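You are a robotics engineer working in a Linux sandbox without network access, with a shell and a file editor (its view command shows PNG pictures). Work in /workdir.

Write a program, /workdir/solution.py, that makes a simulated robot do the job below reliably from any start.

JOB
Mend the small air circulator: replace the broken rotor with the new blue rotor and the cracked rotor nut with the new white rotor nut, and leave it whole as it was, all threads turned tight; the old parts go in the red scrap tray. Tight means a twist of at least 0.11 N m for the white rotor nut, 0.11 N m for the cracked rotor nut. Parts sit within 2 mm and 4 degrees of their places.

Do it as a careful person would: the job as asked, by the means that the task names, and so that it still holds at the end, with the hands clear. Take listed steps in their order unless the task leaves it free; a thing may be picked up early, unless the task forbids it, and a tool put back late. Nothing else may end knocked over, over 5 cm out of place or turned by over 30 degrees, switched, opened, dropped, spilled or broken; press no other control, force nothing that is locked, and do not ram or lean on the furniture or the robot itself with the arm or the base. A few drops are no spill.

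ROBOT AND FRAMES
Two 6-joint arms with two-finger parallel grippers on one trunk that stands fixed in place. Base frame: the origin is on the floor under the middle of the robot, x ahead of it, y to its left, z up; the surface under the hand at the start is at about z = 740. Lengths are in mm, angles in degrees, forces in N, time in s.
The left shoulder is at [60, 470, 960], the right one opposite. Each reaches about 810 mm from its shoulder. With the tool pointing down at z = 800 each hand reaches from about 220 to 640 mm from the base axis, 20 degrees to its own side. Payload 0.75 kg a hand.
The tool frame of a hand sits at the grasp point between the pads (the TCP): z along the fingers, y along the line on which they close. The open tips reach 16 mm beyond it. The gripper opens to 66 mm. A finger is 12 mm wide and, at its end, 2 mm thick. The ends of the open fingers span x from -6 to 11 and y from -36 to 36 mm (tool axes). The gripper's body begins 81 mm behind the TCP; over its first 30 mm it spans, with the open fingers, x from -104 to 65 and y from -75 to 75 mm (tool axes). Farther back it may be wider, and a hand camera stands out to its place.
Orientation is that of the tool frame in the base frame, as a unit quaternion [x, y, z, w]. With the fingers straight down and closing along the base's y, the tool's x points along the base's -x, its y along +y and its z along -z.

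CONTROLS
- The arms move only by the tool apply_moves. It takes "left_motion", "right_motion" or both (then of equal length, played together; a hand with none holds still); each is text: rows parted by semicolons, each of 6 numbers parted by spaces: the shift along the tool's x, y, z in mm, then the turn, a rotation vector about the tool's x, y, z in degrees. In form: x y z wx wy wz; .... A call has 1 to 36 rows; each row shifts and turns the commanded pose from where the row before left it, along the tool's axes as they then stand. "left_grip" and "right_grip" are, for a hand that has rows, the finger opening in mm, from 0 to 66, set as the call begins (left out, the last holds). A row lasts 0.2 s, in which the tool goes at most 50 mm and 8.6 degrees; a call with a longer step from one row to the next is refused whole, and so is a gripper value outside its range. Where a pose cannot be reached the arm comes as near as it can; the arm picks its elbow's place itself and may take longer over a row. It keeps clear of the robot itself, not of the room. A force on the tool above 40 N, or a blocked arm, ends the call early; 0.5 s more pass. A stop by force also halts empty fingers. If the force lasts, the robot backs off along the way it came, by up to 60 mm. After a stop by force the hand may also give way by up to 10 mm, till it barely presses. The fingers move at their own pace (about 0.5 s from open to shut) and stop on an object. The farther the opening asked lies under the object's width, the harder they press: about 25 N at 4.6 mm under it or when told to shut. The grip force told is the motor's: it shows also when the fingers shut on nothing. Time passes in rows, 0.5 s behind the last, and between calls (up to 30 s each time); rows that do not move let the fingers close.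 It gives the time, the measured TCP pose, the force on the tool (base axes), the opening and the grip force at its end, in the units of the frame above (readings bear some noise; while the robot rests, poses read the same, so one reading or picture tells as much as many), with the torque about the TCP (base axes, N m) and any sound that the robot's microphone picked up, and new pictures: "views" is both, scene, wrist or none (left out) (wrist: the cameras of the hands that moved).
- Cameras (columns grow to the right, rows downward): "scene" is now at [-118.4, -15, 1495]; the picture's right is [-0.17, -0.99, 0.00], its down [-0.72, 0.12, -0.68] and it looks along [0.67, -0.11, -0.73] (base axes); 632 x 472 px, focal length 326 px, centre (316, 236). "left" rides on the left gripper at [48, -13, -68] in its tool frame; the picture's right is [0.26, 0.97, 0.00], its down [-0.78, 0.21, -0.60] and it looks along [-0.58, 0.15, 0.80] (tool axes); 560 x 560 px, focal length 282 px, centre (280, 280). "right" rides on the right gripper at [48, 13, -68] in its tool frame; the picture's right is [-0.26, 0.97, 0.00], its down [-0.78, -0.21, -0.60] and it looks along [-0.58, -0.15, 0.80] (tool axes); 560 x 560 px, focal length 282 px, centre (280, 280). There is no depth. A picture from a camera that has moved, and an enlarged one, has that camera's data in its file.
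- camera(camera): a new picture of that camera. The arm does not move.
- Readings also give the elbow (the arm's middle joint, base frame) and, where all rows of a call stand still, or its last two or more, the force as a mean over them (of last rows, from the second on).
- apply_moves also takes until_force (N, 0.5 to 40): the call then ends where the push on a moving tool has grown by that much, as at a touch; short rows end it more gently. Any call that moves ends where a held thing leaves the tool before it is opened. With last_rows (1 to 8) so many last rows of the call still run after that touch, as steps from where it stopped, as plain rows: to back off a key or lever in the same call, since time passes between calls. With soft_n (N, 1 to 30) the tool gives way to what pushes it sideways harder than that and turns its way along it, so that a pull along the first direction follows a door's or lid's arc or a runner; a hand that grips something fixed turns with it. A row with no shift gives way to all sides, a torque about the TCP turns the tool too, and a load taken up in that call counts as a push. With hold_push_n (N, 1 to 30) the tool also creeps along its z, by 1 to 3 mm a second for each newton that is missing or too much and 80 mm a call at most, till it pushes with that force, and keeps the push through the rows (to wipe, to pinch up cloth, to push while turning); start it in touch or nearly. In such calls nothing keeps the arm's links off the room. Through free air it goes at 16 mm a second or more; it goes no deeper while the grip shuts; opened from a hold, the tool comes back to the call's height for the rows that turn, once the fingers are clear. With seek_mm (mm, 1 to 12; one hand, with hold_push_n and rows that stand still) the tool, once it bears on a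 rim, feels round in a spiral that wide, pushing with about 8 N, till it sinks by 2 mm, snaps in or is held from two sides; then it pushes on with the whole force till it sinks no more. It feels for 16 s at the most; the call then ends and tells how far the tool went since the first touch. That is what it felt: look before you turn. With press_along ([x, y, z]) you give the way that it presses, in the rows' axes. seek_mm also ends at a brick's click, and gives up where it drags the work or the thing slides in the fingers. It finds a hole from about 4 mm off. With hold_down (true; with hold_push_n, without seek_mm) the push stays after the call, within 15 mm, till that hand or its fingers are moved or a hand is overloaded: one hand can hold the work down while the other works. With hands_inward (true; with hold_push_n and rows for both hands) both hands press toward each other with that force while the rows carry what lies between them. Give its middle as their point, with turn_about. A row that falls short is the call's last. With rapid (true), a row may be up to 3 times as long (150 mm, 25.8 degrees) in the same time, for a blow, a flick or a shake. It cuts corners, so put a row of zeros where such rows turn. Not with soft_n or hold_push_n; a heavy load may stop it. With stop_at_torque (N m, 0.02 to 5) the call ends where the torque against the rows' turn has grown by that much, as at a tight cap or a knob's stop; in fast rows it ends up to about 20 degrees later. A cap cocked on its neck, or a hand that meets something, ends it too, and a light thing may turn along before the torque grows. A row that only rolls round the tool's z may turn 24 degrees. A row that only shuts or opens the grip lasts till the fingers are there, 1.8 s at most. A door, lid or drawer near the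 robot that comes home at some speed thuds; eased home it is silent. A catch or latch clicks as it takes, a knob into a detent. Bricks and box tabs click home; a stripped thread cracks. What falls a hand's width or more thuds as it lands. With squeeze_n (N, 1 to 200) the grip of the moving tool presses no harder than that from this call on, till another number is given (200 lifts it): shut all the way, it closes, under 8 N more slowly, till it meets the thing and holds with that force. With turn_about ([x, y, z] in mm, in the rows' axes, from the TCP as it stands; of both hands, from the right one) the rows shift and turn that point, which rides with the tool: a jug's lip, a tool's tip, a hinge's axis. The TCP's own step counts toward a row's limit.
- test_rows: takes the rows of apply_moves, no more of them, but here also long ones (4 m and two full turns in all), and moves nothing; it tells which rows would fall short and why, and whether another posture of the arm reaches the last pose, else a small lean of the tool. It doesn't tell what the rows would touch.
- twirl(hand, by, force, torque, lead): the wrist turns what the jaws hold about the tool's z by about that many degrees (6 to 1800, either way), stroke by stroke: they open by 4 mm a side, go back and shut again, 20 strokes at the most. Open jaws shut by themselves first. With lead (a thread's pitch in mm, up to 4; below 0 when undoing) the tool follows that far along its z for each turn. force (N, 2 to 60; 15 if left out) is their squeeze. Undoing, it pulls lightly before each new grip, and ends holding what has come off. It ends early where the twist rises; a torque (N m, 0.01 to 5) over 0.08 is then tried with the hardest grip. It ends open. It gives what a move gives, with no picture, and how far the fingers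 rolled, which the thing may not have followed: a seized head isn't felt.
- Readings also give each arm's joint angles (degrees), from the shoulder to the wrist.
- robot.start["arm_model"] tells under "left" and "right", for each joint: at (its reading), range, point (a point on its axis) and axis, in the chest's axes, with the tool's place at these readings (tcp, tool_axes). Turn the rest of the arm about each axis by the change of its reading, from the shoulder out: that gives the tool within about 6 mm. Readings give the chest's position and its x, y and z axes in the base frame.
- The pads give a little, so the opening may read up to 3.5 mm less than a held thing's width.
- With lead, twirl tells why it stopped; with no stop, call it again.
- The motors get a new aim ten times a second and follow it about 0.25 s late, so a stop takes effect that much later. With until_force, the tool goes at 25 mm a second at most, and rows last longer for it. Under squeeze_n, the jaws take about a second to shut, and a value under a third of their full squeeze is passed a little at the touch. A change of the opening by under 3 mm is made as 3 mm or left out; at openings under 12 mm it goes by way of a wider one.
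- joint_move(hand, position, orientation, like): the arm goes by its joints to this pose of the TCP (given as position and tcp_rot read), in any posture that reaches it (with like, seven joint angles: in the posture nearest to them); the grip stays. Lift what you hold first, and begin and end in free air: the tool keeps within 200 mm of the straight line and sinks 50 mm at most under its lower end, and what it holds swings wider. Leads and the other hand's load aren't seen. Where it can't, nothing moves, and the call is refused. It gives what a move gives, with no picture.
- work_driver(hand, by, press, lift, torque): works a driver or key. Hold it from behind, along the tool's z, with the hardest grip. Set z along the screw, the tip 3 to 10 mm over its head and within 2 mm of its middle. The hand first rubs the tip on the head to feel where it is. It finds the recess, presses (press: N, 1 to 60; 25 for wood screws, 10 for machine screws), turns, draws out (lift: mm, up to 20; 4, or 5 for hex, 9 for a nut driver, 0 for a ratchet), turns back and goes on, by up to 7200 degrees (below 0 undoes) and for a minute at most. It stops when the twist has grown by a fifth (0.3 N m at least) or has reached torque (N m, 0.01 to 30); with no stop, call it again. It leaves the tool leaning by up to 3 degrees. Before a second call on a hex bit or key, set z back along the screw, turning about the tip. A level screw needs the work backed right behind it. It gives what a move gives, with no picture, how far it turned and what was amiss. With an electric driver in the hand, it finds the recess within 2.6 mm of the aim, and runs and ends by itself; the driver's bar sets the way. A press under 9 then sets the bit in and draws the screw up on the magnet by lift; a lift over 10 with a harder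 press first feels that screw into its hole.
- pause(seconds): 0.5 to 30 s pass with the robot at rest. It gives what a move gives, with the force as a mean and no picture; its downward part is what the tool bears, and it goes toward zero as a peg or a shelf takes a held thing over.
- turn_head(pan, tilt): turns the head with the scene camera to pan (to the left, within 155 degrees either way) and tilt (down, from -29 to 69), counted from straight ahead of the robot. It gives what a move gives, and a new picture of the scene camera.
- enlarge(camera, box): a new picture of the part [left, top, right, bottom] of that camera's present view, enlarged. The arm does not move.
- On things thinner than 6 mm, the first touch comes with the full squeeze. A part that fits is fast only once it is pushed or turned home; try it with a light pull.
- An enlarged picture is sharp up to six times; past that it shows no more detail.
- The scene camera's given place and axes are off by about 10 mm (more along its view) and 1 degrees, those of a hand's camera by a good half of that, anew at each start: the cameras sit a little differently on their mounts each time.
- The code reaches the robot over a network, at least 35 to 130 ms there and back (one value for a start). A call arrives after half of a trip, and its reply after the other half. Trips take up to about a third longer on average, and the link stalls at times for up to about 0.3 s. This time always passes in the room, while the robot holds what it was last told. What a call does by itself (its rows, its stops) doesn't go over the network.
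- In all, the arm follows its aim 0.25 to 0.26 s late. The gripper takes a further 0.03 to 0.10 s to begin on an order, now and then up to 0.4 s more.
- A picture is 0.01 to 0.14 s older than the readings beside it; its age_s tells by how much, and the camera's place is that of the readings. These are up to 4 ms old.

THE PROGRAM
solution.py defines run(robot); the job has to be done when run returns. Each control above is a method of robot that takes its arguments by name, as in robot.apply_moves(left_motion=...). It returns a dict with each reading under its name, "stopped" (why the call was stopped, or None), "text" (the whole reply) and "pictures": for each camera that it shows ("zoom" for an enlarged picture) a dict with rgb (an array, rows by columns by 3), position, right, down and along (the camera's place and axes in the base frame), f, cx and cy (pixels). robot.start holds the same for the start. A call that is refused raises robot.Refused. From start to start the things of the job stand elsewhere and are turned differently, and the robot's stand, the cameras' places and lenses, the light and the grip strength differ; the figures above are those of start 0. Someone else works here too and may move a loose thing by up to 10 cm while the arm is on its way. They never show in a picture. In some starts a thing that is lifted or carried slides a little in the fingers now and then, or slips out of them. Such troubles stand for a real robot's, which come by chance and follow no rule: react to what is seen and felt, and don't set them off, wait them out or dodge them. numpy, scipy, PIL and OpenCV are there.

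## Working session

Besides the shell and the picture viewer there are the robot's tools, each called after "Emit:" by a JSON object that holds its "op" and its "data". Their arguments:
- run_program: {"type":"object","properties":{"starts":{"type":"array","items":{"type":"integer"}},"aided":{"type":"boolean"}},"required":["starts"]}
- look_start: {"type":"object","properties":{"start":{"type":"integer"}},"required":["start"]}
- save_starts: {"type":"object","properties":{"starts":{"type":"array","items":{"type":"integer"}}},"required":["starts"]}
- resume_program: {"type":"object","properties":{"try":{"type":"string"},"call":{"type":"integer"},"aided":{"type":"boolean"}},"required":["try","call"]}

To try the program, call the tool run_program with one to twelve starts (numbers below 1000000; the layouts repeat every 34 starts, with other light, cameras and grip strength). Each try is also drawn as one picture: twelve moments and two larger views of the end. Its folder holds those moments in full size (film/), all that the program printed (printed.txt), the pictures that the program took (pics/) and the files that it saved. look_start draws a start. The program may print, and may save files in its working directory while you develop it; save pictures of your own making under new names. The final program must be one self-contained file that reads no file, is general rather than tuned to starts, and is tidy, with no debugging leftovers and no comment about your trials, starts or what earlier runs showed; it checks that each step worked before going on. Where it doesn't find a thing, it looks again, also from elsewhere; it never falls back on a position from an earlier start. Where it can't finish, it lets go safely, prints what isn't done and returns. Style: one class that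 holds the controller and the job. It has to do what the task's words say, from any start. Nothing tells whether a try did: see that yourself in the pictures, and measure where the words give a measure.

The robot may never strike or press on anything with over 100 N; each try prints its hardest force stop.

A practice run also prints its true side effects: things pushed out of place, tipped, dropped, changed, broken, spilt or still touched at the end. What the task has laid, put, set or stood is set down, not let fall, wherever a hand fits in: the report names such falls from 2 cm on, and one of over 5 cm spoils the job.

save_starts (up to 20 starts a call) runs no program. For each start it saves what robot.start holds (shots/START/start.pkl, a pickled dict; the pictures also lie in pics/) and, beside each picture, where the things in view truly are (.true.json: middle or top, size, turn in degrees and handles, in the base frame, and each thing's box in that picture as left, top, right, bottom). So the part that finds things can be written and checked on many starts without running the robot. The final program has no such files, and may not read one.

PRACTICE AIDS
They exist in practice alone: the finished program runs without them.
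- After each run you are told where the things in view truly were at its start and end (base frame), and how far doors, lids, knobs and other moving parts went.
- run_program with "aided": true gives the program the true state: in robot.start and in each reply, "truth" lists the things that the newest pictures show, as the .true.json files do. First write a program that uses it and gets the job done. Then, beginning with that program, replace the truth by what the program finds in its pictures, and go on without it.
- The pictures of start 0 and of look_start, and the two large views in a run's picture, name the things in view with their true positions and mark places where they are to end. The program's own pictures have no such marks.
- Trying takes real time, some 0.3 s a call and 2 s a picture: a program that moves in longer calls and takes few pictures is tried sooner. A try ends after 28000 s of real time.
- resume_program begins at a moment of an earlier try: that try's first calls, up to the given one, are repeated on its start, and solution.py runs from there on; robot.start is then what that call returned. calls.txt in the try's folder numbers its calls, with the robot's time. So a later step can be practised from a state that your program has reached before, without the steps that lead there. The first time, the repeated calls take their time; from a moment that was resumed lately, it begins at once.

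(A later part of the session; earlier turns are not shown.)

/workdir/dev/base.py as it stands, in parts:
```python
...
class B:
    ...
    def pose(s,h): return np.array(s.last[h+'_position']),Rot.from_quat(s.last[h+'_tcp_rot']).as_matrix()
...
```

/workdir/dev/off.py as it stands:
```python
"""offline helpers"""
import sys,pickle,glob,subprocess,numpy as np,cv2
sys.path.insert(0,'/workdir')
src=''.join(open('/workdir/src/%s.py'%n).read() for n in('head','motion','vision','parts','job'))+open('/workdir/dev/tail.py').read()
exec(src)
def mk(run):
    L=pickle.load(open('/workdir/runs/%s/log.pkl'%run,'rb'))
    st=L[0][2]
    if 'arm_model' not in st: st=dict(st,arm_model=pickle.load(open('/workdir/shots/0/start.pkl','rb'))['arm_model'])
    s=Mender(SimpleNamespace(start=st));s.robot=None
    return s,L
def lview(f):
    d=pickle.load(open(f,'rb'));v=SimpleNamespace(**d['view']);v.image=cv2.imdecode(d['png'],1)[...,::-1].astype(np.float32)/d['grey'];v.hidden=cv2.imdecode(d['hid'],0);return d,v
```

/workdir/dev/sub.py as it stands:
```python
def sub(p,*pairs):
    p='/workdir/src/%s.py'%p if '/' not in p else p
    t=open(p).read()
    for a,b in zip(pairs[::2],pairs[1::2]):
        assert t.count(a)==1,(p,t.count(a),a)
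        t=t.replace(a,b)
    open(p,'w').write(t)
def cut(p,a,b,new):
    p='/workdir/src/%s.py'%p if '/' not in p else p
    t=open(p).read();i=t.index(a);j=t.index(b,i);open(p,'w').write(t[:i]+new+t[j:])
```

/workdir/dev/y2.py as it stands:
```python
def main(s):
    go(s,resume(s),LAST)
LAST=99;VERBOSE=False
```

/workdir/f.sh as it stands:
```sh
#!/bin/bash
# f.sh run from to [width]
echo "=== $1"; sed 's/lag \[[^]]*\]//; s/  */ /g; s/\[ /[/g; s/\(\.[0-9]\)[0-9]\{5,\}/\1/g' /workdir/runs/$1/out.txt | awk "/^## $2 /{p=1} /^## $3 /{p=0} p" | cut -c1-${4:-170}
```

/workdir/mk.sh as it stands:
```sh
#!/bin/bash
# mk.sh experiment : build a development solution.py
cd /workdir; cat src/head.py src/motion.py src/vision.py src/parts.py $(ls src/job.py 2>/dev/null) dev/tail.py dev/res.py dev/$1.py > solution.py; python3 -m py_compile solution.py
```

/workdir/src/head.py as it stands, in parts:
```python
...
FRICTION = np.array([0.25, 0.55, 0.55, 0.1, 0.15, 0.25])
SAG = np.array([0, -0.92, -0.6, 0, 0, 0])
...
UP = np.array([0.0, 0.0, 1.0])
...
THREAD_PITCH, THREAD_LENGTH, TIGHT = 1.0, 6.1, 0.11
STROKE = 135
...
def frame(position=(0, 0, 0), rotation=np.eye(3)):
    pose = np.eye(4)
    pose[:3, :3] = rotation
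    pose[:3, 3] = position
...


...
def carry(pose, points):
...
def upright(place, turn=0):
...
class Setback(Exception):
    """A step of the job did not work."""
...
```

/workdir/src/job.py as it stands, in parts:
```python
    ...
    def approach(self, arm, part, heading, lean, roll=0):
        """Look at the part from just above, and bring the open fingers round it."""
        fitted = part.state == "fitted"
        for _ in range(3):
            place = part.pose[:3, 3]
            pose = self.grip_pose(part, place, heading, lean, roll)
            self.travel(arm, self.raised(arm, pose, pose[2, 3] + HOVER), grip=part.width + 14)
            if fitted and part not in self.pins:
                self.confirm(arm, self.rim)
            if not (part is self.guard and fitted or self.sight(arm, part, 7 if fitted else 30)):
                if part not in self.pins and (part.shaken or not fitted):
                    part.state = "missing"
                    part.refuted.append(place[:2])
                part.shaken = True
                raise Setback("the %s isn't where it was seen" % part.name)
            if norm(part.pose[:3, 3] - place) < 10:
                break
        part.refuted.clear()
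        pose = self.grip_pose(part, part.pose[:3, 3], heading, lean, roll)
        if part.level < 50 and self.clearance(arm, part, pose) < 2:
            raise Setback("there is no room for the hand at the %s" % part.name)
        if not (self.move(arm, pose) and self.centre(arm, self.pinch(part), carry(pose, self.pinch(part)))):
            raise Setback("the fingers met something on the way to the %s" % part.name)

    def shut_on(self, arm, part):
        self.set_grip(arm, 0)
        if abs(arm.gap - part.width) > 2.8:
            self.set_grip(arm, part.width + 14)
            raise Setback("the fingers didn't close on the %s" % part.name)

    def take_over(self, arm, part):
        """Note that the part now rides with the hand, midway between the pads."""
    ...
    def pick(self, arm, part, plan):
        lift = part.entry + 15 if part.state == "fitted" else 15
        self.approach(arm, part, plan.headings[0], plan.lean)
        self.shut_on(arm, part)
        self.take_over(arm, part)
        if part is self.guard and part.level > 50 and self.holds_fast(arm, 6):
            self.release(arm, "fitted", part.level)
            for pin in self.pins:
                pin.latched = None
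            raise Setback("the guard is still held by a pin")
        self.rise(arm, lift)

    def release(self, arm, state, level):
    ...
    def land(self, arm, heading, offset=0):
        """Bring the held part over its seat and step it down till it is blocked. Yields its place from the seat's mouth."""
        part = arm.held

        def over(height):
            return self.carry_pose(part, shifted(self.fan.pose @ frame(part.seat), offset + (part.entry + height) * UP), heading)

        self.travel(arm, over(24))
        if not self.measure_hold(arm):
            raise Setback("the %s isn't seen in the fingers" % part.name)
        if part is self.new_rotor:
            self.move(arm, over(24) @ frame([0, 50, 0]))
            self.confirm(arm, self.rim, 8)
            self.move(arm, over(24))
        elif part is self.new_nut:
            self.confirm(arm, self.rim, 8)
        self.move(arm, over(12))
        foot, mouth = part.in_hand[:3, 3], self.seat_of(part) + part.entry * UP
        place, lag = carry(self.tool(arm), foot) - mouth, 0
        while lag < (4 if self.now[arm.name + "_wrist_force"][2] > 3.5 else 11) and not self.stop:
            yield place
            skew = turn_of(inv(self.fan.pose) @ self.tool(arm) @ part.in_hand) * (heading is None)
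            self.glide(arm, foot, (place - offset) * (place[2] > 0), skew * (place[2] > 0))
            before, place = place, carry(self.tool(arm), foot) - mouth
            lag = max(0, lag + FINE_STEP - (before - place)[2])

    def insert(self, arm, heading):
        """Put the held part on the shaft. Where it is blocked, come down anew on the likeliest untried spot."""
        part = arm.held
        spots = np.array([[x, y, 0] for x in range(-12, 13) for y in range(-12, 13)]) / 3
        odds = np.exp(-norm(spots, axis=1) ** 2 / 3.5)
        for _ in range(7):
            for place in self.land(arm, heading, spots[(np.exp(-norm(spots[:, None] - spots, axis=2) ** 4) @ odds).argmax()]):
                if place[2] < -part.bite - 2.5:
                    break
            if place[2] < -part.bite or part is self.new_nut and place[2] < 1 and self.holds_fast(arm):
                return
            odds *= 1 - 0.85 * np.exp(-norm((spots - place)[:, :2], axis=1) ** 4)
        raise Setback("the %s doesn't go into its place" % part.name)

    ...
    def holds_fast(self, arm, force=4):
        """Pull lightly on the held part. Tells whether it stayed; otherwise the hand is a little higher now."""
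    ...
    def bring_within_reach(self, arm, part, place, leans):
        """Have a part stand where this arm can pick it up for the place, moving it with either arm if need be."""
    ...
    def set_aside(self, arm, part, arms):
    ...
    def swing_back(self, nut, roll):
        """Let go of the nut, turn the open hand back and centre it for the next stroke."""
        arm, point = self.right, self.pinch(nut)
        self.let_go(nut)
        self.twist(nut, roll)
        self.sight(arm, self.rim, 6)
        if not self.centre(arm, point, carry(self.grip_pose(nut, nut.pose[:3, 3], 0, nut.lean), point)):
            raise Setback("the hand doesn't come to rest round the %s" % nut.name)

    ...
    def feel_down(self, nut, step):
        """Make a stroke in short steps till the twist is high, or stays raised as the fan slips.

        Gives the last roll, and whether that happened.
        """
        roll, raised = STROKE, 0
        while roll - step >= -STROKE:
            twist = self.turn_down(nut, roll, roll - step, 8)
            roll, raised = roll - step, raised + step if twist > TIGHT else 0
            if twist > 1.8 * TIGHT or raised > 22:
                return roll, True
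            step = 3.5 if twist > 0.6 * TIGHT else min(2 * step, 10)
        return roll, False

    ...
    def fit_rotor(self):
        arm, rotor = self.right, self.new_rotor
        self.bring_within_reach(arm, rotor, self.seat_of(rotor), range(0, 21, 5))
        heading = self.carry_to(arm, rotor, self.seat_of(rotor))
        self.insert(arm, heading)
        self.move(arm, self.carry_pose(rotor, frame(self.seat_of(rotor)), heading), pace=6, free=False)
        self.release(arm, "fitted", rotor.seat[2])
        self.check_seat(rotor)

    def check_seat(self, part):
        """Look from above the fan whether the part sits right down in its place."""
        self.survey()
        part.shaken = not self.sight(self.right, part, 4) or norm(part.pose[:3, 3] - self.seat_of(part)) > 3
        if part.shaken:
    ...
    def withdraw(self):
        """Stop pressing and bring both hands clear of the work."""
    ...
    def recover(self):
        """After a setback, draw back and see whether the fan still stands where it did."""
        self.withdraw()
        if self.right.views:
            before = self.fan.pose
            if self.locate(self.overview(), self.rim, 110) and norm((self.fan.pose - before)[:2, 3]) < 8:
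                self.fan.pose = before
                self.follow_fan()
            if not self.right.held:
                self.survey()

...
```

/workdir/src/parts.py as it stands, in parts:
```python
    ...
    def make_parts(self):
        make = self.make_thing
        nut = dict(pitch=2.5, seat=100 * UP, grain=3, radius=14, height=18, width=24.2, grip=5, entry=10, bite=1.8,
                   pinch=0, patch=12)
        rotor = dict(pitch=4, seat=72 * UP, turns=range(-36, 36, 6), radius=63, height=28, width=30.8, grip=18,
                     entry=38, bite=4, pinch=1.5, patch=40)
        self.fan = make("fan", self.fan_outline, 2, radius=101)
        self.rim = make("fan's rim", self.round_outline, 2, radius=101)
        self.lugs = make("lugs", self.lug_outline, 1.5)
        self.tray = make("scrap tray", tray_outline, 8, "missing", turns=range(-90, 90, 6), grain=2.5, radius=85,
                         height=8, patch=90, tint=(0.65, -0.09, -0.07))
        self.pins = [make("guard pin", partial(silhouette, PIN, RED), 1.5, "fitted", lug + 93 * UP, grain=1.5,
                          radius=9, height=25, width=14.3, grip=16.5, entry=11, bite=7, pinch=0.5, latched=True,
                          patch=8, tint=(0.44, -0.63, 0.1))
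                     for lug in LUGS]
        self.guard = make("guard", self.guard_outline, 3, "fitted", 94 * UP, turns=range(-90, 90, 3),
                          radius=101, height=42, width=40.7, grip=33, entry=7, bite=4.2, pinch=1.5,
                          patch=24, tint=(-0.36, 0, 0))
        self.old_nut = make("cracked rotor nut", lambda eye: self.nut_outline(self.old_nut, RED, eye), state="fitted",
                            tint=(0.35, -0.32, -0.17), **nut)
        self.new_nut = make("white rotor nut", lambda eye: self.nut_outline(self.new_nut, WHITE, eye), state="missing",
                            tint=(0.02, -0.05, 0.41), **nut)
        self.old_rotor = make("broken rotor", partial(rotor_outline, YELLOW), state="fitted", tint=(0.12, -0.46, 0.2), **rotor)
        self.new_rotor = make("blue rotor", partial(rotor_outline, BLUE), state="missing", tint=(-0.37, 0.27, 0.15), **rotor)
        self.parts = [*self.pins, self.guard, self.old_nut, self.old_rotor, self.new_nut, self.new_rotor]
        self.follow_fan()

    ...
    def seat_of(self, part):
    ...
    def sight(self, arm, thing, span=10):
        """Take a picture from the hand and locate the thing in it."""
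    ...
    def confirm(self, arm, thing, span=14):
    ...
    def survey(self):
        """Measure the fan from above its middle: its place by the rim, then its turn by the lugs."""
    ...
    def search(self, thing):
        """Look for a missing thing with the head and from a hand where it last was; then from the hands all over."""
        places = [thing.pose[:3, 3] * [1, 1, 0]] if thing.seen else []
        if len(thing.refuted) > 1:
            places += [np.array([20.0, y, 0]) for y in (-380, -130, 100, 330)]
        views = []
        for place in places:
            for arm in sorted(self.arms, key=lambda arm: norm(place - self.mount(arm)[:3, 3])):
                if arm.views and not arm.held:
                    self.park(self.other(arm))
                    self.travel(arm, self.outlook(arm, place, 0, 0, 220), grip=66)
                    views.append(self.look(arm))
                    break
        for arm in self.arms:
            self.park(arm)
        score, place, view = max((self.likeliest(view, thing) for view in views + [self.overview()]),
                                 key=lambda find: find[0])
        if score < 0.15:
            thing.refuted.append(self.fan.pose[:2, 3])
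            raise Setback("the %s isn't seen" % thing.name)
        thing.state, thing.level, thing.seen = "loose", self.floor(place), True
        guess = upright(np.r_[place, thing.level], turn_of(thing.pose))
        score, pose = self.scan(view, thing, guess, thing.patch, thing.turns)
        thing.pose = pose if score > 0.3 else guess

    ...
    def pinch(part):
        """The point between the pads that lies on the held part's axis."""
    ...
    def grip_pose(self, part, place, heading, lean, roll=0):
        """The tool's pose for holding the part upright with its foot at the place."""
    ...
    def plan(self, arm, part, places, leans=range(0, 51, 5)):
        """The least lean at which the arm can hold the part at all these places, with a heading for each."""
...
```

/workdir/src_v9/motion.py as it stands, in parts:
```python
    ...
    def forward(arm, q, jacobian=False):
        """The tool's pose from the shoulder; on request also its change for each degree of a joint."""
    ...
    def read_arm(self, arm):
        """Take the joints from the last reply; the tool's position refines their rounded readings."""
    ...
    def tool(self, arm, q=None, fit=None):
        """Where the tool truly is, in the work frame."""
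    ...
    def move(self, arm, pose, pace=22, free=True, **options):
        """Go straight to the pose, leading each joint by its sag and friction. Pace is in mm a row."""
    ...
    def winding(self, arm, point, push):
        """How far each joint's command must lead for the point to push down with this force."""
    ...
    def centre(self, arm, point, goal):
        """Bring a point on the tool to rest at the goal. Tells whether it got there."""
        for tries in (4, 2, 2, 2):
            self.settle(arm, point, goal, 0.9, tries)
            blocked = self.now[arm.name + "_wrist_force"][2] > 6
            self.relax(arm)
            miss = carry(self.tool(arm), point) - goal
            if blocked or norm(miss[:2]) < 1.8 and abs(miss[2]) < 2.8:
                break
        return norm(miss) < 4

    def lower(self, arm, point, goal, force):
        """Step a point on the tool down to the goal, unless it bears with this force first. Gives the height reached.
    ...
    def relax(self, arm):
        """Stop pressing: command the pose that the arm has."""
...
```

```bash
cd /workdir && ./f.sh 084_start203 5 6 150 | grep -v "creep\|land white\|hold white" | sed -n '8,70p' | sed "s/fan's rim/rim/; s/white rotor nut/nut/"
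```

```text
 502 loc fan h143 s0.96 o0 [-2.9 -3.3 -0.1] y1.2 t0.1 T [-3, -4, 0] y1 t0
 502 approach right nut hd 47 lean 7 roll 135
 506 loc rim h82 s0.80 o0 [-3. -3.8 -0.1] y1.2 t0.1 T [-3, -4, 0] y1 t0
 507 loc nut h58 s0.87 o2 [-1.9 -4.1 107.3] y1.2 t0.0 T [-3, -4, 106] y165 t0
 tw 521 -267 p6.1 [-1.4 1.2 6.7] Mz 0.05 j6 0.15 
 525 NOLOC rim h44 s0.49 o5 [-3.8 -3.1 -1.3] y1.2 t0.5 T [-3, -4, 0] y1 t0
 tw 531 -270 p5.3 [-1. -0.5 9.9] Mz 0.08 j6 0.35 
 535 loc rim h69 s0.77 o0 [-3.4 -3.8 -0.2] y1.2 t0.1 T [-3, -4, 0] y1 t0
 tw 538 -270 p4.6 [-1.1 -0.4 8.3] Mz 0.08 j6 0.35 
 542 loc rim h56 s0.69 o0 [-4.4 -4.1 0.1] y1.2 t0.2 T [-4, -4, 0] y2 t0
 tw 552 -270 p3.8 [-2.4 -0.6 8.5] Mz 0.06 j6 0.45 
 556 loc rim h55 s0.68 o0 [-5.5 -4.4 -0.1] y1.2 t0.2 T [-5, -4, 0] y3 t0
 tw 563 -270 p3.1 [-0.7 0.8 10. ] Mz 0.06 j6 0.35 
 567 loc rim h64 s0.76 o0 [-5.3 -4.2 -0. ] y1.2 t0.1 T [-5, -4, 0] y3 t0
 tw 574 -270 p2.3 [-0.9 0.5 10.4] Mz 0.08 j6 0.35 
 578 loc rim h65 s0.72 o0 [-5.5 -4.5 -0.2] y1.2 t0.0 T [-6, -4, 0] y3 t0
 tw 585 -270 p1.6 [-0.3 2. 9.7] Mz 0.06 j6 0.25 
 589 loc rim h46 s0.60 o1 [-5.4 -4.3 -0.3] y1.2 t0.2 T [-6, -4, 0] y3 t0
0.04 0.10 0.07 0.04 0.06 0.10 0.10 0.08 0.08 0.10 0.07 0.05 0.08 0.04 0.06 0.03 0.06 0.08 0.04 0.06 0.04 0.12 tw 624 -10 p0.2 [-2.9 -2.3 7.9] Mz 0.18 
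0.14 tw 626 -4 p0.2 [0.6 -5.3 7.7] Mz 0.18 j6 0.65 
 tw 627 -4 p0.2 [0.9 -6.1 7.4] Mz 0.17 j6 0.55 
 tw 628 -4 p0.2 [1.1 -6.5 7.4] Mz 0.2 j6 0.45 
 tw 629 -4 p0.2 [2.4 -9.2 7.5] Mz 0.25 j6 0.45 
 tw 630 -4 p0.2 [3.3 -11.3 7.6] Mz 0.28 j6 0.65 
 634 NOLOC rim h22 s0.25 o3 [-3.1 -13.7 -1. ] y1.2 t0.0 T [-2, -17, 0] y-9 t0
 SETBACK 648 []
While screwing the white nut on tight: the hand doesn't come to rest round the nut.
 655 loc rim h170 s0.94 o1 [-1.6 -17. 1.1] y1.2 t0.9 T 
 658 loc rim h109 s0.83 o0 [-1.5 -16.1 -0.1] y1.2 t0.1 T [-2, -16, 0] y-9 t0
 658 loc fan h140 s0.90 o0 [-1.6 -16.1 -0.1] y-8.8 t0.1 T [-2, -16, 0] y-9 t0
 661 loc rim h98 s0.81 o0 [-1.5 -16. 0.1] y-8.8 t0.1 T [-2, -16, 0] y-9 t0
 661 loc fan h146 s0.93 o0 [-1.5 -16. 0.1] y-8.7 t0.1 T [-2, -16, 0] y-9 t0
 661 approach right nut hd 46 lean 5 roll 135
 665 loc rim h81 s0.86 o0 [-1.8 -16.7 -0.2] y-8.7 t0.1 T [-2, -16, 0] y-9 t0
 666 loc nut h45 s0.67 o2 [-0.9 -17. 101.1] y-8.7 t0.0 T [-2, -16, 100] y180 t0
 SETBACK 672 []
While screwing the white nut on tight: the fingers met something on the way to the nut.
 680 loc rim h167 s0.93 o1 [-1.6 -16.9 1.2] y-8.7 t0.8 T 
 683 loc rim h93 s0.81 o0 [-1.6 -16. -0.2] y-8.7 t0.1 T [-2, -16, 0] y-9 t0
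 683 loc fan h141 s0.91 o0 [-1.6 -16. -0.2] y-8.7 t0.1 T [-2, -16, 0] y-9 t0
 687 loc rim h90 s0.81 o0 [-1.5 -16.1 -0.1] y-8.7 t0.0 T [-2, -16, 0] y-9 t0
 687 loc fan h137 s0.93 o0 [-1.5 -16.1 -0.1] y-8.8 t0.1 T [-2, -16, 0] y-9 t0
 687 approach right nut hd 46 lean 5 roll 135
 692 loc rim h81 s0.90 o0 [-1.6 -16.2 -0. ] y-8.8 t0.1 T [-2, -16, 0] y-9 t0
 693 loc nut h44 s0.66 o2 [-0.6 -16.4 101.2] y-8.8 t0.0 T [-2, -16, 100] y180 t0
 SETBACK 699 []
While screwing the white nut on tight: the fingers met something on the way to the nut.
 706 loc rim h167 s0.93 o1 [-1.4 -16.9 1.2] y-8.8 t0.8 T 
 709 loc rim h94 s0.82 o0 [-1.5 -16.2 -0.1] y-8.8 t0.1 T [-1, -16, 0] y-9 t0
 709 loc fan h140 s0.93 o0 [-1.5 -16.2 -0.1] y-8.7 t0.1 T [-1, -16, 0] y-9 t0
 712 loc rim h88 s0.84 o0 [-1.3 -16.2 -0.3] y-8.7 t0.0 T [-1, -16, 0] y-9 t0
 712 loc fan h134 s0.95 o0 [-1.4 -16.2 -0.2] y-8.7 t0.1 T [-1, -16, 0] y-9 t0
 712 approach right nut hd 46 lean 5 roll 135
 717 loc rim h83 s0.82 o0 [-1.5 -16.3 -0. ] y-8.7 t0.1 T [-1, -16, 0] y-9 t0
 718 loc nut h47 s0.70 o1 [-0.6 -16.6 101. ] y-8.7 t0.0 T [-1, -16, 100] y180 t0
 tw 726 -7 p0.2 [-0.4 0.3 11.4] Mz 0.22 j6 0.65 
0.11 0.13 tw 729 -10 p0.1 [0.5 -0.1 11.6] Mz 0.36 j6 0.95 
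 733 loc rim h64 s0.78 o1 [-1.7 -16.4 -0.2] y-8.7 t0.2 T [-1, -16, 0] y-9 t0
 tw 736 -3 p0.1 [-0.6 0.1 11.8] Mz 0.32 j6 0.55 
 743 loc rim h96 s0.86 o0 [-1.5 -16.2 0. ] y-8.7 t0.1 T [-1, -16, 0] y-9 t0
 743 loc fan h142 s0.96 o0 [-1.6 -16.1 0.1] y-8.9 t0.1 T [-1, -16, 0] y-9 t0
 744 loc nut h58 s0.87 o1 [-1.7 -16.3 100.7] y-8.9 t0.0 T [-1, -16, 100] y180 t0
== dump s06 call 744 t 1199.4
```

```bash
cd /workdir && cat dev/t_lag.py; python3 dev/t_lag.py 084_start203 663 673;  python3 dev/t_lag.py 084_start203 633 649; grep -n "SETBACK" runs/084_start211/out.txt
```

```text
exec(open('/workdir/dev/off.py').read())
np.set_printoptions(precision=2,suppress=True,linewidth=200)
run,a,b=sys.argv[1],int(sys.argv[2]),int(sys.argv[3])
s,L=mk(run);arm=s.right;cmd=None
for k in range(1,b):
    n,kw,r,_=L[k]
    if 'right_position' not in r: continue
    q0=arm.q;s.now=r;s.read_arm(arm)
    if n=='joint_move' and kw['hand']=='right':
        P=frame(np.array(kw['position'])-arm.shoulder,Rotation.from_quat(kw['orientation']).as_matrix());cmd=s.inverse(arm,P,arm.q)
    elif n=='apply_moves' and 'right_motion' in kw and cmd is not None:
        rows=kw['right_motion'].split(';')
        for row in rows: P=P@nudge(np.array(row.split(),float))
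        c0=cmd;cmd=s.inverse(arm,P,cmd)
        if k>=a: print(k,len(rows),'dc',cmd-c0,'dq',arm.q-q0,'lag',cmd-arm.q,'z%.1f'%(r['right_position'][2]-749))
663 36 dc [   0.71   -1.63    1.5    -0.26    0.03 -161.9 ] dq [   0.81   -0.57    2.23   -0.16   -0.33 -161.4 ] lag [-0.3  -2.02 -0.6   0.01  0.09 -0.3 ] z152.5
664 14 dc [ -0.08  -0.11   0.22  -0.01   0.03 -27.7 ] dq [ -0.07  -0.5    0.4   -0.12   0.4  -27.4 ] lag [-0.31 -1.63 -0.78  0.12 -0.27 -0.6 ] z155.2
667 7 dc [-0.09  2.    4.59  0.21 -6.45 -0.12] dq [ 0.37  0.02  3.96  0.09 -5.85 -0.4 ] lag [-0.77  0.35 -0.15  0.24 -0.86 -0.32] z135.0
668 3 dc [ 0.06  0.59 -0.64 -0.    0.92 -0.  ] dq [-0.09  0.17 -0.36  0.2   0.36 -0.1 ] lag [-0.62  0.77 -0.43  0.04 -0.3  -0.22] z135.1
669 3 dc [-0.25  0.36 -0.    0.    0.36  0.  ] dq [-0.05  0.04 -0.09  0.12  0.09 -0.1 ] lag [-0.81  1.09 -0.34 -0.08 -0.03 -0.12] z135.1
670 3 dc [-0.22  0.22  0.33 -0.    0.27 -0.  ] dq [-0.01  0.4  -0.74 -0.    0.66  0.  ] lag [-1.02  0.91  0.73 -0.07 -0.42 -0.12] z134.9
671 3 dc [-0.17  0.55  0.    0.    0.47 -0.  ] dq [-0.02  0.13 -0.24 -0.01  0.34 -0.1 ] lag [-1.17  1.34  0.97 -0.06 -0.3  -0.02] z134.8
672 3 dc [ 1.97 -1.32  0.33 -0.   -0.32  0.  ] dq [ 0.13 -0.56  1.07 -0.29 -1.   -0.  ] lag [ 0.67  0.57  0.23  0.23  0.38 -0.02] z134.9
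633 14 dc [  0.     0.    -0.     0.    -0.01 109.15] dq [   0.     -0.03   -0.02    0.      0.4  -250.6 ] lag [  0.06  -1.59  -0.49  -0.1   -0.36 359.76] z119.6
635 3 dc [ 1.18 -0.75 -0.35 -0.   -1.32  0.  ] dq [ 0.35 -0.01 -0.51 -0.08 -0.6  -0.  ] lag [  0.9   -2.32  -0.33  -0.02  -1.07 359.76] z122.7
636 3 dc [ 0.37  0.73 -0.    0.    0.09  0.  ] dq [ 0.02  0.03  0.1  -0.29 -0.52  0.  ] lag [  1.24  -1.62  -0.43   0.27  -0.47 359.76] z122.1
637 3 dc [ 0.39  0.   -0.    0.    0.25  0.  ] dq [ 0.02 -0.   -0.05 -0.03  0.15 -0.  ] lag [  1.61  -1.62  -0.38   0.3   -0.37 359.76] z122.4
638 3 dc [ 0.18  0.   -0.   -0.   -0.25 -0.  ] dq [ 0.07 -0.   -0.11 -0.08  0.09  0.  ] lag [  1.73  -1.61  -0.27   0.38  -0.71 359.76] z123.0
639 3 dc [-1.07 -0.    0.   -0.    0.41 -0.  ] dq [ 0.02  0.01  0.   -0.09 -0.    0.  ] lag [  0.65  -1.62  -0.27   0.47  -0.3  359.76] z122.9
640 3 dc [ 1.3   0.   -0.   -0.48 -0.45  0.  ] dq [ 0.21 -0.01 -0.03 -0.53  0.07  0.  ] lag [  1.74  -1.61  -0.24   0.53  -0.82 359.76] z123.2
641 3 dc [ 0.36 -0.    0.   -0.53 -0.08 -0.  ] dq [ 0.11 -0.02  0.16 -0.4  -0.43 -0.  ] lag [  1.99  -1.59  -0.39   0.39  -0.47 359.76] z122.8
642 3 dc [-0.97 -0.   -0.   -0.    0.21  0.  ] dq [ 0.04  0.01 -0.15 -0.09  0.24  0.  ] lag [  0.98  -1.6   -0.25   0.48  -0.5  359.76] z123.4
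643 3 dc [ 1.32  0.   -0.   -0.48  0.24 -0.  ] dq [ 0.17  0.05 -0.03 -0.41 -0.06  0.  ] lag [  2.12  -1.66  -0.22   0.41  -0.19 359.76] z123.1
644 3 dc [ 0.32  0.   -0.27 -0.41  0.38 -0.  ] dq [ 0.33 -0.05 -0.54 -0.59  1.29 -0.1 ] lag [  2.12  -1.61   0.06   0.59  -1.11 359.86] z126.3
645 3 dc [-0.8  -0.    0.   -0.59  0.68 -0.  ] dq [ 0.15 -0.    0.3  -0.22  0.    0.  ] lag [  1.17  -1.6   -0.24   0.21  -0.43 359.86] z124.7
646 3 dc [ 1.21  0.75  0.47  0.   -1.06 -0.  ] dq [ 0.18  0.02  0.68 -0.47 -0.94  0.1 ] lag [  2.2   -0.87  -0.46   0.69  -0.56 359.76] z121.1
647 3 dc [ 0.28 -1.37 -0.   -0.69 -0.61 -0.  ] dq [ 0.3  -0.04  0.02 -0.7  -0.06 -0.  ] lag [  2.18  -2.21  -0.48   0.7   -1.11 359.76] z121.6
648 3 dc [-0.68  0.64  0.   -0.7   0.51 -0.  ] dq [ 0.03 -0.17  0.49 -0.32 -0.43  0.  ] lag [  1.48  -1.4   -0.97   0.32  -0.18 359.76] z120.9
48:  SETBACK 197 []
70:  SETBACK 313 []
```

```bash
cd /workdir && sed -n '30,50p;58,71p' runs/084_start211/out.txt | sed "s/fan's rim/rim/; s/cracked rotor nut/nut/; s/  */ /g" | cut -c1-120; python3 dev/t_lag.py 084_start211 180 198
```

```text
 129 creep [ 0.1 0.4 99. ] -4 err [ 0.2 0.6 -3.7] Fz -0.6
 130 creep [ 0.1 0.4 99. ] -6 err [4. 0.8 3.9] Fz -2.3
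 135 hold guard h117 s0.74 o0 d [ 0.1 0.4 -0.2] [ 0.7 -0. 0.2] [ -20.4 -419.9 20.5] y0.3 t0.4 T [-20, -419, 19] y0 t1
== dump s02 call 138 t 230.0
## 2 putting the nut in the tray
 142 loc rim h98 s0.88 o0 [ 0.1 -0.2 0.1] y-0.2 t0.1 T [0, 0, 0] y0 t0
 142 loc fan h143 s0.97 o0 [ 0. -0.2 0.1] y-0.0 t0.0 T [0, 0, 0] y0 t0
 142 approach right nut hd 47 lean 7 roll -14
 145 loc rim h79 s0.81 o0 [ 0. -0. 0.] y-0.0 t0.0 T [0, 0, 0] y0 t0
 146 loc nut h63 s0.90 o2 [ -0.7 -0.4 101.1] y-0.0 t0.0 T [0, 0, 100] y1 t0
 tw 160 30 p0.0 [-0.6 -1.1 7.5] Mz -0.11 j6 -0.85 
 166 loc rim h99 s0.87 o0 [0.2 0.1 0.1] y14.0 t0.2 T [0, 0, 0] y0 t0
 166 loc fan h141 s0.98 o0 [0.1 0.2 0.2] y0.2 t0.1 T [0, 0, 0] y0 t0
 166 approach right nut hd 47 lean 7 roll -135
 169 loc rim h92 s0.84 o0 [-0.2 -0.1 0.3] y0.2 t0.1 T [0, 0, 0] y0 t0
 170 loc nut h56 s0.84 o2 [ 0. 0.8 101. ] y0.2 t0.0 T [0, 0, 100] y30 t0
 tw 179 272 p0.0 [ 1.4 -0.5 10.7] Mz -0.06 j6 -0.55 
 183 loc rim h70 s0.78 o1 [-0.4 -0.4 0. ] y0.2 t0.2 T [0, 0, 0] y0 t0
 SETBACK 197 []
While putting the nut in the tray: the hand doesn't come to rest round the cracked rotor nut.
 203 loc rim h169 s0.94 o1 [-1.2 -1.4 1.2] y0.2 t0.9 T 
 tw 219 272 p0.8 [ 1.2 -0.3 8.9] Mz -0.06 j6 -0.25 
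 223 loc rim h70 s0.78 o1 [-0.3 -0.2 -0.2] y0.1 t0.2 T [0, 0, 0] y0 t0
 tw 238 270 p1.5 [2.1 0.4 9.5] Mz -0.08 j6 -0.45 
 242 loc rim h70 s0.77 o1 [-0.8 0.1 -0.2] y0.1 t0.2 T [0, 0, 0] y1 t0
 tw 249 270 p2.2 [ 1.4 0.2 10. ] Mz -0.12 j6 -0.55 
 253 loc rim h72 s0.73 o0 [-0.8 0.2 -0.1] y0.1 t0.2 T [-1, 0, 0] y1 t0
 tw 266 270 p3.0 [ 1. 0. 11.] Mz -0.08 j6 -0.15 
 270 loc rim h68 s0.80 o1 [-0.8 0.1 -0.1] y0.1 t0.2 T [-1, 0, 0] y1 t0
 tw 282 269 p3.8 [-0.1 -0.4 8.2] Mz -0.01 j6 -0.05 
 286 loc rim h66 s0.78 o1 [-1.5 -0. -0.3] y0.1 t0.2 T [-1, 0, 0] y2 t0
 tw 298 270 p4.5 [-0.6 -0.5 12.9] Mz -0.12 j6 -0.55 
 302 loc rim h70 s0.75 o0 [-1.4 -1.1 -0.1] y0.1 t0.2 T [-1, -1, 0] y1 t0
 SETBACK 313 []
While putting the nut in the tray: the hand doesn't come to rest round the cracked rotor nut.
180 3 dc [-0.17 -1.04 -0.65 -0.01 -0.45  0.55] dq [-0.01 -0.11  0.21 -0.   -0.19 -0.1 ] lag [  0.01  -1.13  -0.73  -0.04   0.08 360.11] z125.7
181 1 dc [ 0.  0. -0. -0.  0.  0.] dq [-0.02 -0.01  0.2  -0.01  0.01 -0.  ] lag [  0.02  -1.11  -0.93  -0.03   0.07 360.11] z124.7
182 15 dc [ -0.     0.    -0.     0.    -0.04 -90.05] dq [  0.02  -0.01  -0.03   0.01  -0.02 269.7 ] lag [-0.   -1.1  -0.91 -0.04  0.06  0.36] z125.0
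184 3 dc [ 0.38 -0.    0.28  0.    0.19 -0.  ] dq [ 0.09  0.09  0.28 -0.   -0.41 -0.  ] lag [ 0.29 -1.19 -0.91 -0.03  0.65  0.36] z122.7
185 3 dc [-0.29 -0.83 -0.    0.    0.12 -0.  ] dq [-0.03 -0.04 -0.18 -0.08  0.69  0.3 ] lag [ 0.03 -1.98 -0.73  0.04  0.09  0.06] z123.8
186 3 dc [ 0.33  0.71  0.   -0.   -0.55  0.  ] dq [ 0.2  -0.01  0.31 -0.1  -0.48  0.2 ] lag [ 0.15 -1.25 -1.04  0.14  0.02 -0.14] z122.4
187 3 dc [-0.53 -0.87  0.    0.   -0.    0.  ] dq [-0.21 -0.01 -1.36  0.2   0.45 -0.2 ] lag [-0.17 -2.1   0.32 -0.06 -0.43  0.06] z130.1
188 3 dc [ 0.16  0.73 -0.    0.    0.49  0.  ] dq [ 0.01  0.02  0.4   0.   -0.11 -0.  ] lag [-0.02 -1.4  -0.08 -0.06  0.17  0.06] z127.6
189 3 dc [ 0.24  0.75  0.4  -0.    0.59 -0.  ] dq [ 0.07  0.11  0.35 -0.01  0.85  0.  ] lag [ 0.15 -0.75 -0.03 -0.05 -0.09  0.06] z124.1
190 3 dc [-0.39 -0.59 -0.    0.   -0.66 -0.  ] dq [-0.03  0.26  0.07 -0.01 -0.71 -0.  ] lag [-0.21 -1.59 -0.09 -0.04 -0.04  0.06] z121.4
191 3 dc [ 0.19  0.25  0.   -0.   -0.    0.  ] dq [ 0.01 -0.01  0.83  0.   -0.36  0.  ] lag [-0.03 -1.34 -0.93 -0.04  0.32  0.06] z116.9
192 3 dc [ 0.   -1.37  0.74 -0.   -0.7   0.  ] dq [-0.02 -0.05 -0.24 -0.11  0.38 -0.  ] lag [-0.01 -2.66  0.05  0.06 -0.76  0.06] z118.6
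193 3 dc [ 0.22 -0.05 -0.   -0.   -0.14 -0.  ] dq [ 0.02 -0.2  -0.04  0.01 -0.48  0.  ] lag [ 0.19 -2.51  0.09  0.06 -0.41  0.06] z121.1
194 3 dc [-0.21  0.84 -0.    0.    0.23 -0.  ] dq [-0.01  0.    0.    0.1   0.1  -0.  ] lag [-0.   -1.68  0.09 -0.04 -0.27  0.06] z121.0
195 3 dc [-0.   -0.98 -0.   -0.    0.   -0.  ] dq [ 0.01 -0.   -0.27  0.    0.33 -0.  ] lag [-0.02 -2.65  0.35 -0.04 -0.6   0.06] z122.4
196 3 dc [-0.   -0.01  0.29  0.    0.05  0.  ] dq [ 0.   -0.13  0.2   0.   -0.09  0.  ] lag [-0.02 -2.53  0.45 -0.04 -0.46  0.06] z122.7
197 3 dc [-0.    0.66  0.    0.    0.27 -0.  ] dq [-0.01  0.03  0.34 -0.   -0.17  0.  ] lag [-0.01 -1.91  0.11 -0.04 -0.02  0.06] z120.5
```

```bash
cd /workdir && cat > dev/t_jit.py <<'EOF'
exec(open('/workdir/dev/off.py').read())
np.set_printoptions(precision=2,suppress=True,linewidth=200)
R=[]
for run in sorted(glob.glob('runs/08[34]_*')):
    s,L=mk(run[5:]);arm=s.right;A=[]
    for k in range(1,len(L)):
        n,kw,r,_=L[k]
        if 'right_position' not in r: continue
        q0=arm.q;s.now=r;s.read_arm(arm)
        if n=='apply_moves' and 'right_motion' in kw and 30<arm.gap<39.5 and abs(arm.q[5])>125:
            rows=np.array([x.split() for x in kw['right_motion'].split(';')],float)
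            if len(rows)==3: A.append((norm(carry(s.forward(arm,arm.q),[0,0,-200])),arm.q[2],(arm.q-q0)[2]))
    A=np.array(A)
    if len(A): R.append((A[:,0].mean(),A[:,1].mean(),len(A),A[:,2].std(),np.abs(A[:,2]).max(),int(run[14:])))
print(np.array(sorted(R)))
EOF
python3 dev/t_jit.py
```

```text
[[444.72  96.82  48.     0.02   0.07  48.  ]
 [468.91  89.83  60.     0.04   0.12  43.  ]
 [481.84  85.89  43.     0.09   0.43 207.  ]
 [486.79  84.34  46.     0.02   0.07 204.  ]
 [506.55  77.82  40.     0.06   0.22  45.  ]
 [516.88  74.14  61.     0.05   0.24 206.  ]
 [532.47  68.25  48.     0.08   0.36  46.  ]
 [532.81  68.16  66.     0.03   0.12  38.  ]
 [534.29  67.53  43.     0.08   0.4  208.  ]
 [535.63  66.97  36.     0.07   0.31 210.  ]
 [539.55  65.38  46.     0.09   0.38  50.  ]
 [539.69  65.32  51.     0.05   0.22  44.  ]
 [542.1   64.35  51.     0.12   0.58 205.  ]
 [543.21  63.89  55.     0.09   0.49  52.  ]
 [545.55  62.84  39.     0.03   0.08 209.  ]
 [545.82  62.73  63.     0.03   0.09 202.  ]
 [546.01  62.61  62.     0.14   0.75  39.  ]
 [554.01  59.02  47.     0.04   0.19  51.  ]
 [574.26  48.39  37.     0.29   1.   200.  ]
 [576.41  47.15  46.     0.38   1.04 201.  ]
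 [578.44  45.92 117.     0.34   1.07 203.  ]
 [581.12  44.05 173.     0.46   1.68 211.  ]]
```

```bash
cd /workdir && cp -r src src_v10 && cat > /tmp/e.py <<'EOF'
exec(open('/workdir/dev/sub.py').read())
sub('job','''        if part is self.new_rotor:
            self.move(arm, over(24) @ frame([0, 50, 0]))
            self.confirm(arm, self.rim, 8)
            self.move(arm, over(24))
        elif part is self.new_nut:
''','''        if part is self.new_nut:
''',
'> 3.5 else 11)','> 3.5 else 16)',
'''        arm, rotor = self.right, self.new_rotor
        self.bring_within_reach(arm, rotor, self.seat_of(rotor), range(0, 21, 5))
''','''        """The rotor in the hand hides the fan, so the fan is measured first."""
        arm, rotor = self.right, self.new_rotor
        if arm.held is rotor:
            self.set_aside(arm, rotor, [arm])
        self.bring_within_reach(arm, rotor, self.seat_of(rotor), range(0, 21, 5))
        self.survey()
''',
'''        self.approach(arm, part, plan.headings[0], plan.lean)
        self.shut_on(arm, part)
        self.take_over(arm, part)
''','''        self.approach(arm, part, plan.headings[0], plan.lean)
        self.reach_deep(arm, part, plan.lean)
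        self.shut_on(arm, part)
        self.take_over(arm, part)
''',
'''    def shut_on(self, arm, part):
''','''    def reach_deep(self, arm, part, lean):
        """Sink the open fingers as far as the part has room, so that it stays in them if it slides a little."""
        point = self.pinch(part)
        self.lower(arm, point, carry(self.grip_pose(part, part.pose[:3, 3] - part.room * UP, 0, lean), point), 1)
        self.relax(arm)

    def shut_on(self, arm, part):
''',
'''            if place[2] < -part.bite or part is self.new_nut and place[2] < 1 and self.holds_fast(arm):
                return
''','''            depth = -place[2]
            if part is self.new_nut and depth > -1:
                mouth = self.seat_of(part) + part.entry * UP
                depth = mouth[2] - self.lower(arm, part.in_hand[:3, 3], mouth + np.r_[place[:2], -4.5], 4)
            if depth > part.bite or part is self.new_nut and depth > -1 and self.holds_fast(arm):
                return
''',
'''        self.insert(arm, heading)
        foot = nut.in_hand[:3, 3]
        axis = frame(carry(self.tool(arm), foot))
        self.move(arm, axis @ upright(0, -30) @ inv(axis) @ self.tool(arm), free=False, wound=self.winding(arm, foot, 3))
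        if not self.holds_fast(arm):
            raise Setback("the white nut doesn't take the thread")
        nut.proud = THREAD_LENGTH
        self.release(arm, "fitted", nut.seat[2])
''','''        for _ in range(3):
            self.insert(arm, heading)
            foot = nut.in_hand[:3, 3]
            axis = frame(carry(self.tool(arm), foot))
            turned = axis @ upright(0, -30) @ inv(axis) @ self.tool(arm)
            self.move(arm, turned, free=False, wound=self.winding(arm, foot, 6))
            if self.holds_fast(arm):
                nut.proud = THREAD_LENGTH
                self.release(arm, "fitted", nut.seat[2])
                return
        raise Setback("the white nut doesn't take the thread")
''',
'''        self.sight(arm, self.rim, 6)
''','''        if not self.sight(arm, self.rim, 6):
            self.confirm(arm, self.rim, 24)
''',
'''        while roll - step >= -STROKE:
''','''        start = self.tool(self.right)
        while roll - step >= -STROKE and norm((self.tool(self.right) - start)[:2, 3]) < 7:
''',
'''        self.withdraw()
        if self.right.views:
''','''        for arm in self.arms:
            arm.sag, arm.friction = arm.sag * (SAG != 0), FRICTION
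        self.withdraw()
        if self.right.views:
''')
sub('motion','''            if blocked or norm(miss[:2]) < 1.8 and abs(miss[2]) < 2.8:
                break
        return norm(miss) < 4''','''            if blocked or norm(miss[:2]) < 1.8 and -3.5 < miss[2] < 2.8:
                break
        return norm(miss[:2]) < 3.5 and miss[2] < 4''')
sub('parts','pinch=0, patch=12','pinch=0, room=2.5, patch=12','pinch=1.5, patch=40','pinch=1.5, room=0.6, patch=40',
'''bite=4.2, pinch=1.5,
''','''bite=4.2, pinch=3, room=3,
''')
EOF
python3 /tmp/e.py && ./mk.sh y2 && grep "== dump" runs/084_start20[0-4]/out.txt runs/084_start21[01]/out.txt | sed 's/runs.//; s/.out.txt:== dump//; s/ t .*//' | tr '\n' ';'
```

```text
084_start200 s01 call 61;084_start200 s02 call 127;084_start200 s03 call 286;084_start200 s04 call 340;084_start201 s01 call 61;084_start201 s02 call 146;084_start201 s03 call 306;084_start201 s04 call 353;084_start202 s01 call 61;084_start202 s02 call 142;084_start202 s03 call 299;084_start202 s04 call 341;084_start202 s05 call 417;084_start202 s06 call 926;084_start202 s07 call 981;084_start202 s08 call 1026;084_start202 s09 call 1034;084_start203 s01 call 61;084_start203 s02 call 133;084_start203 s03 call 285;084_start203 s04 call 308;084_start203 s05 call 458;084_start203 s06 call 744;084_start203 s07 call 803;084_start203 s08 call 849;084_start203 s09 call 857;084_start204 s01 call 61;084_start204 s02 call 121;084_start204 s03 call 260;084_start204 s04 call 311;084_start204 s05 call 365;084_start204 s06 call 521;084_start210 s01 call 61;084_start210 s02 call 147;084_start210 s03 call 274;084_start210 s04 call 297;084_start210 s05 call 366;084_start210 s06 call 533;084_start210 s07 call 585;084_start210 s08 call 620;084_start210 s09 call 628;084_start211 s01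 call 61;084_start211 s02 call 138;084_start211 s03 call 408;084_start211 s04 call 434;084_start211 s05 call 532;084_start211 s06 call 731;084_start211 s07 call 783;084_start211 s08 call 819;084_start211 s09 call 827;
```

Emit:
{"op": "resume_program", "data": {"try": "084_start204", "call": 521, "aided": true}}

```text
start 204: the program ran to its end; ended at 1335 s after 348 calls; force stops 1, the hardest at 48 N; side effects: sf guard is still touched; picture: runs/085_start204/film.png
truly, at the start (base frame, mm): blue rotor middle [520.0, -61.0, 763.0], turned -90.0 degrees; front guard middle [470.0, -235.0, 864.0], turned -90.0 degrees; white rotor nut middle [326.0, -233.0, 758.0], turned 18.0 degrees; guard pin middle [470.0, -143.0, 854.0], turned -90.0 degrees; guard pin middle [470.0, -327.0, 854.0], turned -90.0 degrees; broken rotor middle [463.0, -238.0, 835.0], turned -90.0 degrees; cracked rotor nut middle [470.0, -235.0, 858.0], turned -90.0 degrees; red scrap tray top [450.0, 119.0, 753.0], turned -90.0 degrees; small fan body middle [470.0, -235.0, 804.0], turned -90.0 degrees; red scrap tray middle [450.0, 119.0, 760.0], turned -90.0 degrees; fan parts board middle [450.0, -170.0, 750.0], turned -90.0 degrees
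truly, at the end (base frame, mm): blue rotor middle [467.0, -243.0, 835.0], turned -99.0 degrees; front guard middle [474.0, -365.0, 819.0], turned 15.0 degrees; white rotor nut middle [468.0, -240.0, 858.0], turned 14.0 degrees; guard pin middle [545.0, -434.0, 756.0], turned -120.0 degrees; guard pin middle [534.0, -737.0, 747.0], turned -1.0 degrees; broken rotor middle [471.0, 109.0, 767.0], turned -36.0 degrees; cracked rotor nut middle [375.0, 115.0, 762.0], turned 8.0 degrees; red scrap tray top [450.0, 119.0, 753.0], turned -90.0 degrees; small fan body middle [468.0, -240.0, 804.0], turned -86.0 degrees; fan parts board middle [450.0, -170.0, 750.0], turned -90.0 degrees; small air circulator leaflet middle [754.0, -249.0, 873.0], turned -91.0 degrees; red scrap tray middle [450.0, 119.0, 760.0], turned -90.0 degrees
```

```bash
cd /workdir && ./f.sh 084_start204 6 7 150 | head -8; ./f.sh 085_start204 6 7 200 | head -30
```

```text
=== 084_start204
## 6 fitting the guard
 524 loc fan's rim h93 s0.80 o0 [-1.1 -0.8 0. ] y-1.0 t0.1 T [-1, -1, 0] y-1 t0
 524 loc fan h140 s0.92 o0 [-1.2 -0.8 0.1] y-1.0 t0.0 T [-1, -1, 0] y-1 t0
 524 approach right guard hd 4 lean 0 roll 0
 528 loc guard h142 s0.89 o1 [-20.8 -418.2 -9.7] y0.1 t0.2 T [-21, -418, -9] y0 t0
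 shut 533 pt [-19.6 -418.6 28.2] F [2.6 -1. 1.3] Mz 0.04 gap 40.3
 STOP 536 apply_moves stopped in row 9 (right hand): the held thing left the tool; the commanded pose is now the measured one
=== 085_start204
## 6 fitting the guard
 524 loc fan's rim h88 s0.77 o0 [-1.3 -1.2 -0. ] y-1.0 t0.1 T [-1, -1, 0] y-1 t0
 524 loc fan h134 s0.89 o0 [-1.4 -1.2 0. ] y-1.0 t0.0 T [-1, -1, 0] y-1 t0
 524 approach right guard hd 4 lean 0 roll 0
 528 loc guard h144 s0.89 o1 [-20.6 -418.4 -9.6] y0.0 t0.2 T [-21, -418, -9] y0 t0
 533 lower [-20.6 -418.5 28.6] to 25.4/1: 27.1/2.2 26.9/3.0 [-21.5 -418.1]
 shut 535 pt [-21.8 -418.4 27.6] F [0.1 -0.5 2.4] Mz 0.03 gap 40.3
 STOP 538 apply_moves stopped in row 9 (right hand): the held thing left the tool; the commanded pose is now the measured one
 SOUND 538 thud, thud
 LOSE guard [-18.3 -255.6 138. ] y0.3 t1.4
 SETBACK 539 [('guard', 'missing', '[-18.3 -255.6 0. ] y0.3 t0.0', '[-22, -338, -12] y-3 t5')]
While fitting the guard: the guard slipped out of the fingers.
 542 loc fan's rim h165 s0.92 o1 [-2.5 -0.5 1.7] y-1.0 t0.5 T [-1, -1, 0] y-1 t0
 545 loc fan's rim h95 s0.83 o0 [-1.3 -1.1 0.2] y-1.0 t0.0 T [-1, -1, 0] y-1 t0
 545 loc fan h140 s0.93 o0 [-1.4 -1. 0.2] y-1.1 t0.1 T [-1, -1, 0] y-1 t0
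 548 loc fan's rim h93 s0.82 o0 [-1. -1.1 0.1] y-1.1 t0.0 T [-1, -1, 0] y-1 t0
 548 loc fan h140 s0.92 o0 [-1.1 -1.1 0.1] y-1.1 t0.0 T [-1, -1, 0] y-1 t0
 search guard [-19. -344. -9.] y0.3 t0.0 T [-22, -338, -12] y-3 t5
 554 approach right guard hd 4 lean 0 roll 0
 558 loc guard h121 s0.85 o10 [-21.6 -335.7 -2.6] y-78.1 t5.8 T [-22, -338, -12] y-3 t5
 561 loc guard h118 s0.86 o9 [-21.4 -336.2 -2.8] y-77.5 t5.3 T [-22, -338, -12] y-3 t5
 564 lower [-21.4 -335.5 35.9] to 32.2/1: 35.9/3.9 [-21.3 -335.5]
 shut 566 pt [-21.3 -336.8 36.6] F [1.2 -0.6 2.8] Mz 0.02 gap 40.3
 571 NOHOLD guard h40 s0.30 o2 d [-0. 0. -0.] [0. 0. 0.] [-2.1 -2.5 124.7] y-0.9 t0.2 T [-1, -2, 118] y72 t4
 SETBACK 571 []
While fitting the guard: the guard isn't seen in the fingers.
 574 loc fan's rim h165 s0.92 o1 [-2.3 -0.5 1.7] y-1.1 t0.6 T [-1, -1, 0] y-1 t0
 577 NOHOLD guard h42 s0.31 o2 d [-0. 0. -0.] [0. 0. 0.] [-21.4 -419.4 20.2] y-0.2 t0.2 T [-20, -419, 13] y73 t4
 585 loc fan's rim h94 s0.82 o0 [-1. -1.2 -0.2] y-1.1 t0.0 T [-1, -1, 0] y-1 t0
```

```bash
cd /workdir && sed -i 's/^LAST=.*/LAST=2;VERBOSE=False/' dev/y2.py && ./mk.sh y2
```

```text
(no output)
```

Emit:
{"op": "resume_program", "data": {"try": "084_start210", "call": 61, "aided": true}}

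```text
start 210: the program ran to its end; ended at 222 s after 71 calls; force stops 0; side effects: none; picture: runs/086_start210/film.png
truly, at the start (base frame, mm): blue rotor middle [470.0, 89.0, 763.0], turned -90.0 degrees; front guard middle [420.0, -85.0, 864.0], turned -90.0 degrees; white rotor nut middle [457.0, -262.0, 758.0], turned -146.0 degrees; guard pin middle [420.0, 7.0, 854.0], turned -90.0 degrees; guard pin middle [420.0, -177.0, 854.0], turned -90.0 degrees; broken rotor middle [413.0, -88.0, 835.0], turned -90.0 degrees; cracked rotor nut middle [420.0, -85.0, 858.0], turned -90.0 degrees; red scrap tray top [400.0, 269.0, 753.0], turned -90.0 degrees; small fan body middle [420.0, -85.0, 804.0], turned -90.0 degrees; fan parts board middle [400.0, -20.0, 750.0], turned -90.0 degrees; red scrap tray middle [400.0, 269.0, 760.0], turned -90.0 degrees; small air circulator leaflet middle [730.0, -83.0, 873.0], turned -86.0 degrees
truly, at the end (base frame, mm): blue rotor middle [470.0, 89.0, 763.0], turned -90.0 degrees; front guard middle [400.0, -505.0, 761.0], turned -90.0 degrees; white rotor nut middle [457.0, -262.0, 758.0], turned -145.0 degrees; guard pin middle [400.0, -413.0, 753.0], turned -90.0 degrees; guard pin middle [400.0, -597.0, 752.0], turned -101.0 degrees; broken rotor middle [413.0, -88.0, 835.0], turned -90.0 degrees; cracked rotor nut middle [420.0, -85.0, 858.0], turned -90.0 degrees; red scrap tray top [400.0, 269.0, 753.0], turned -90.0 degrees; red scrap tray middle [400.0, 269.0, 760.0], turned -90.0 degrees
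```

```bash
cd /workdir && ./f.sh 084_start210 1 2 150 | grep -A8 "approach right guard hd" | head -12; ./f.sh 086_start210 1 2 200 | grep -A12 "approach right guard hd" | head -14
```

```text
 103 approach right guard hd 4 lean 0 roll 0
 107 loc fan's rim h104 s0.95 o0 [0.3 1. -0.2] y-0.2 t0.1 T [0, 0, 0] y0 t0
 shut 117 pt [2.2 1.5 131.6] F [0. -0.7 -0.4] Mz 0.05 gap 40.6
 118 creep [0.1 1.4 98.8] 0 err [-0.2 -0. -2. ] Fz -1.5
 STOP 120 apply_moves stopped in row 6 (right hand): the held thing left the tool; the commanded pose is now the measured one
 LOSE guard [-1. 1.1 137.3] y-0.0 t0.3
 SETBACK 121 [('guard', 'fitted', '[0.1 1. 93.8] y-0.2 t0.1', '[0, 1, 94] y0 t0')]
While taking off the guard: the guard slipped out of the fingers.
 124 loc fan's rim h121 s0.83 o1 [0.2 -0.5 0.6] y-0.2 t0.6 T 
--
 130 approach right guard hd 4 lean 0 roll 0
 133 loc fan's rim h102 s0.94 o0 [0.6 1. 0. ] y-0.1 t0.1 T [0, 0, 0] y0 t0
 105 approach right guard hd 4 lean 0 roll 0
 109 loc fan's rim h104 s0.95 o0 [0.3 0.5 -0.2] y-0.0 t0.1 T [0, 0, 0] y0 t0
 117 lower [0.1 1.3 133.5] to 128.8/1: 133.5/1.0 130.0/0.7 129.9/1.8 [0.5 0.9]
 shut 119 pt [0.8 0.7 130.8] F [-1.1 -0.8 2.2] Mz 0.02 gap 40.6
 120 creep [0.1 0.6 98.8] 0 err [-0.9 -1. -3.7] Fz -3.6
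 121 creep [0.1 0.6 98.8] -2 err [-0.6 -0.5 -1.6] Fz -4.4
 126 hold guard h130 s0.86 o0 d [-0. -0.1 0.1] [-0.3 0.2 0.3] [-18.3 -420.8 20.1] y0.3 t0.2 T [-18, -421, 21] y0 t0
== dump s02 call 129 t 215.9
real time 177 cpu 1
```

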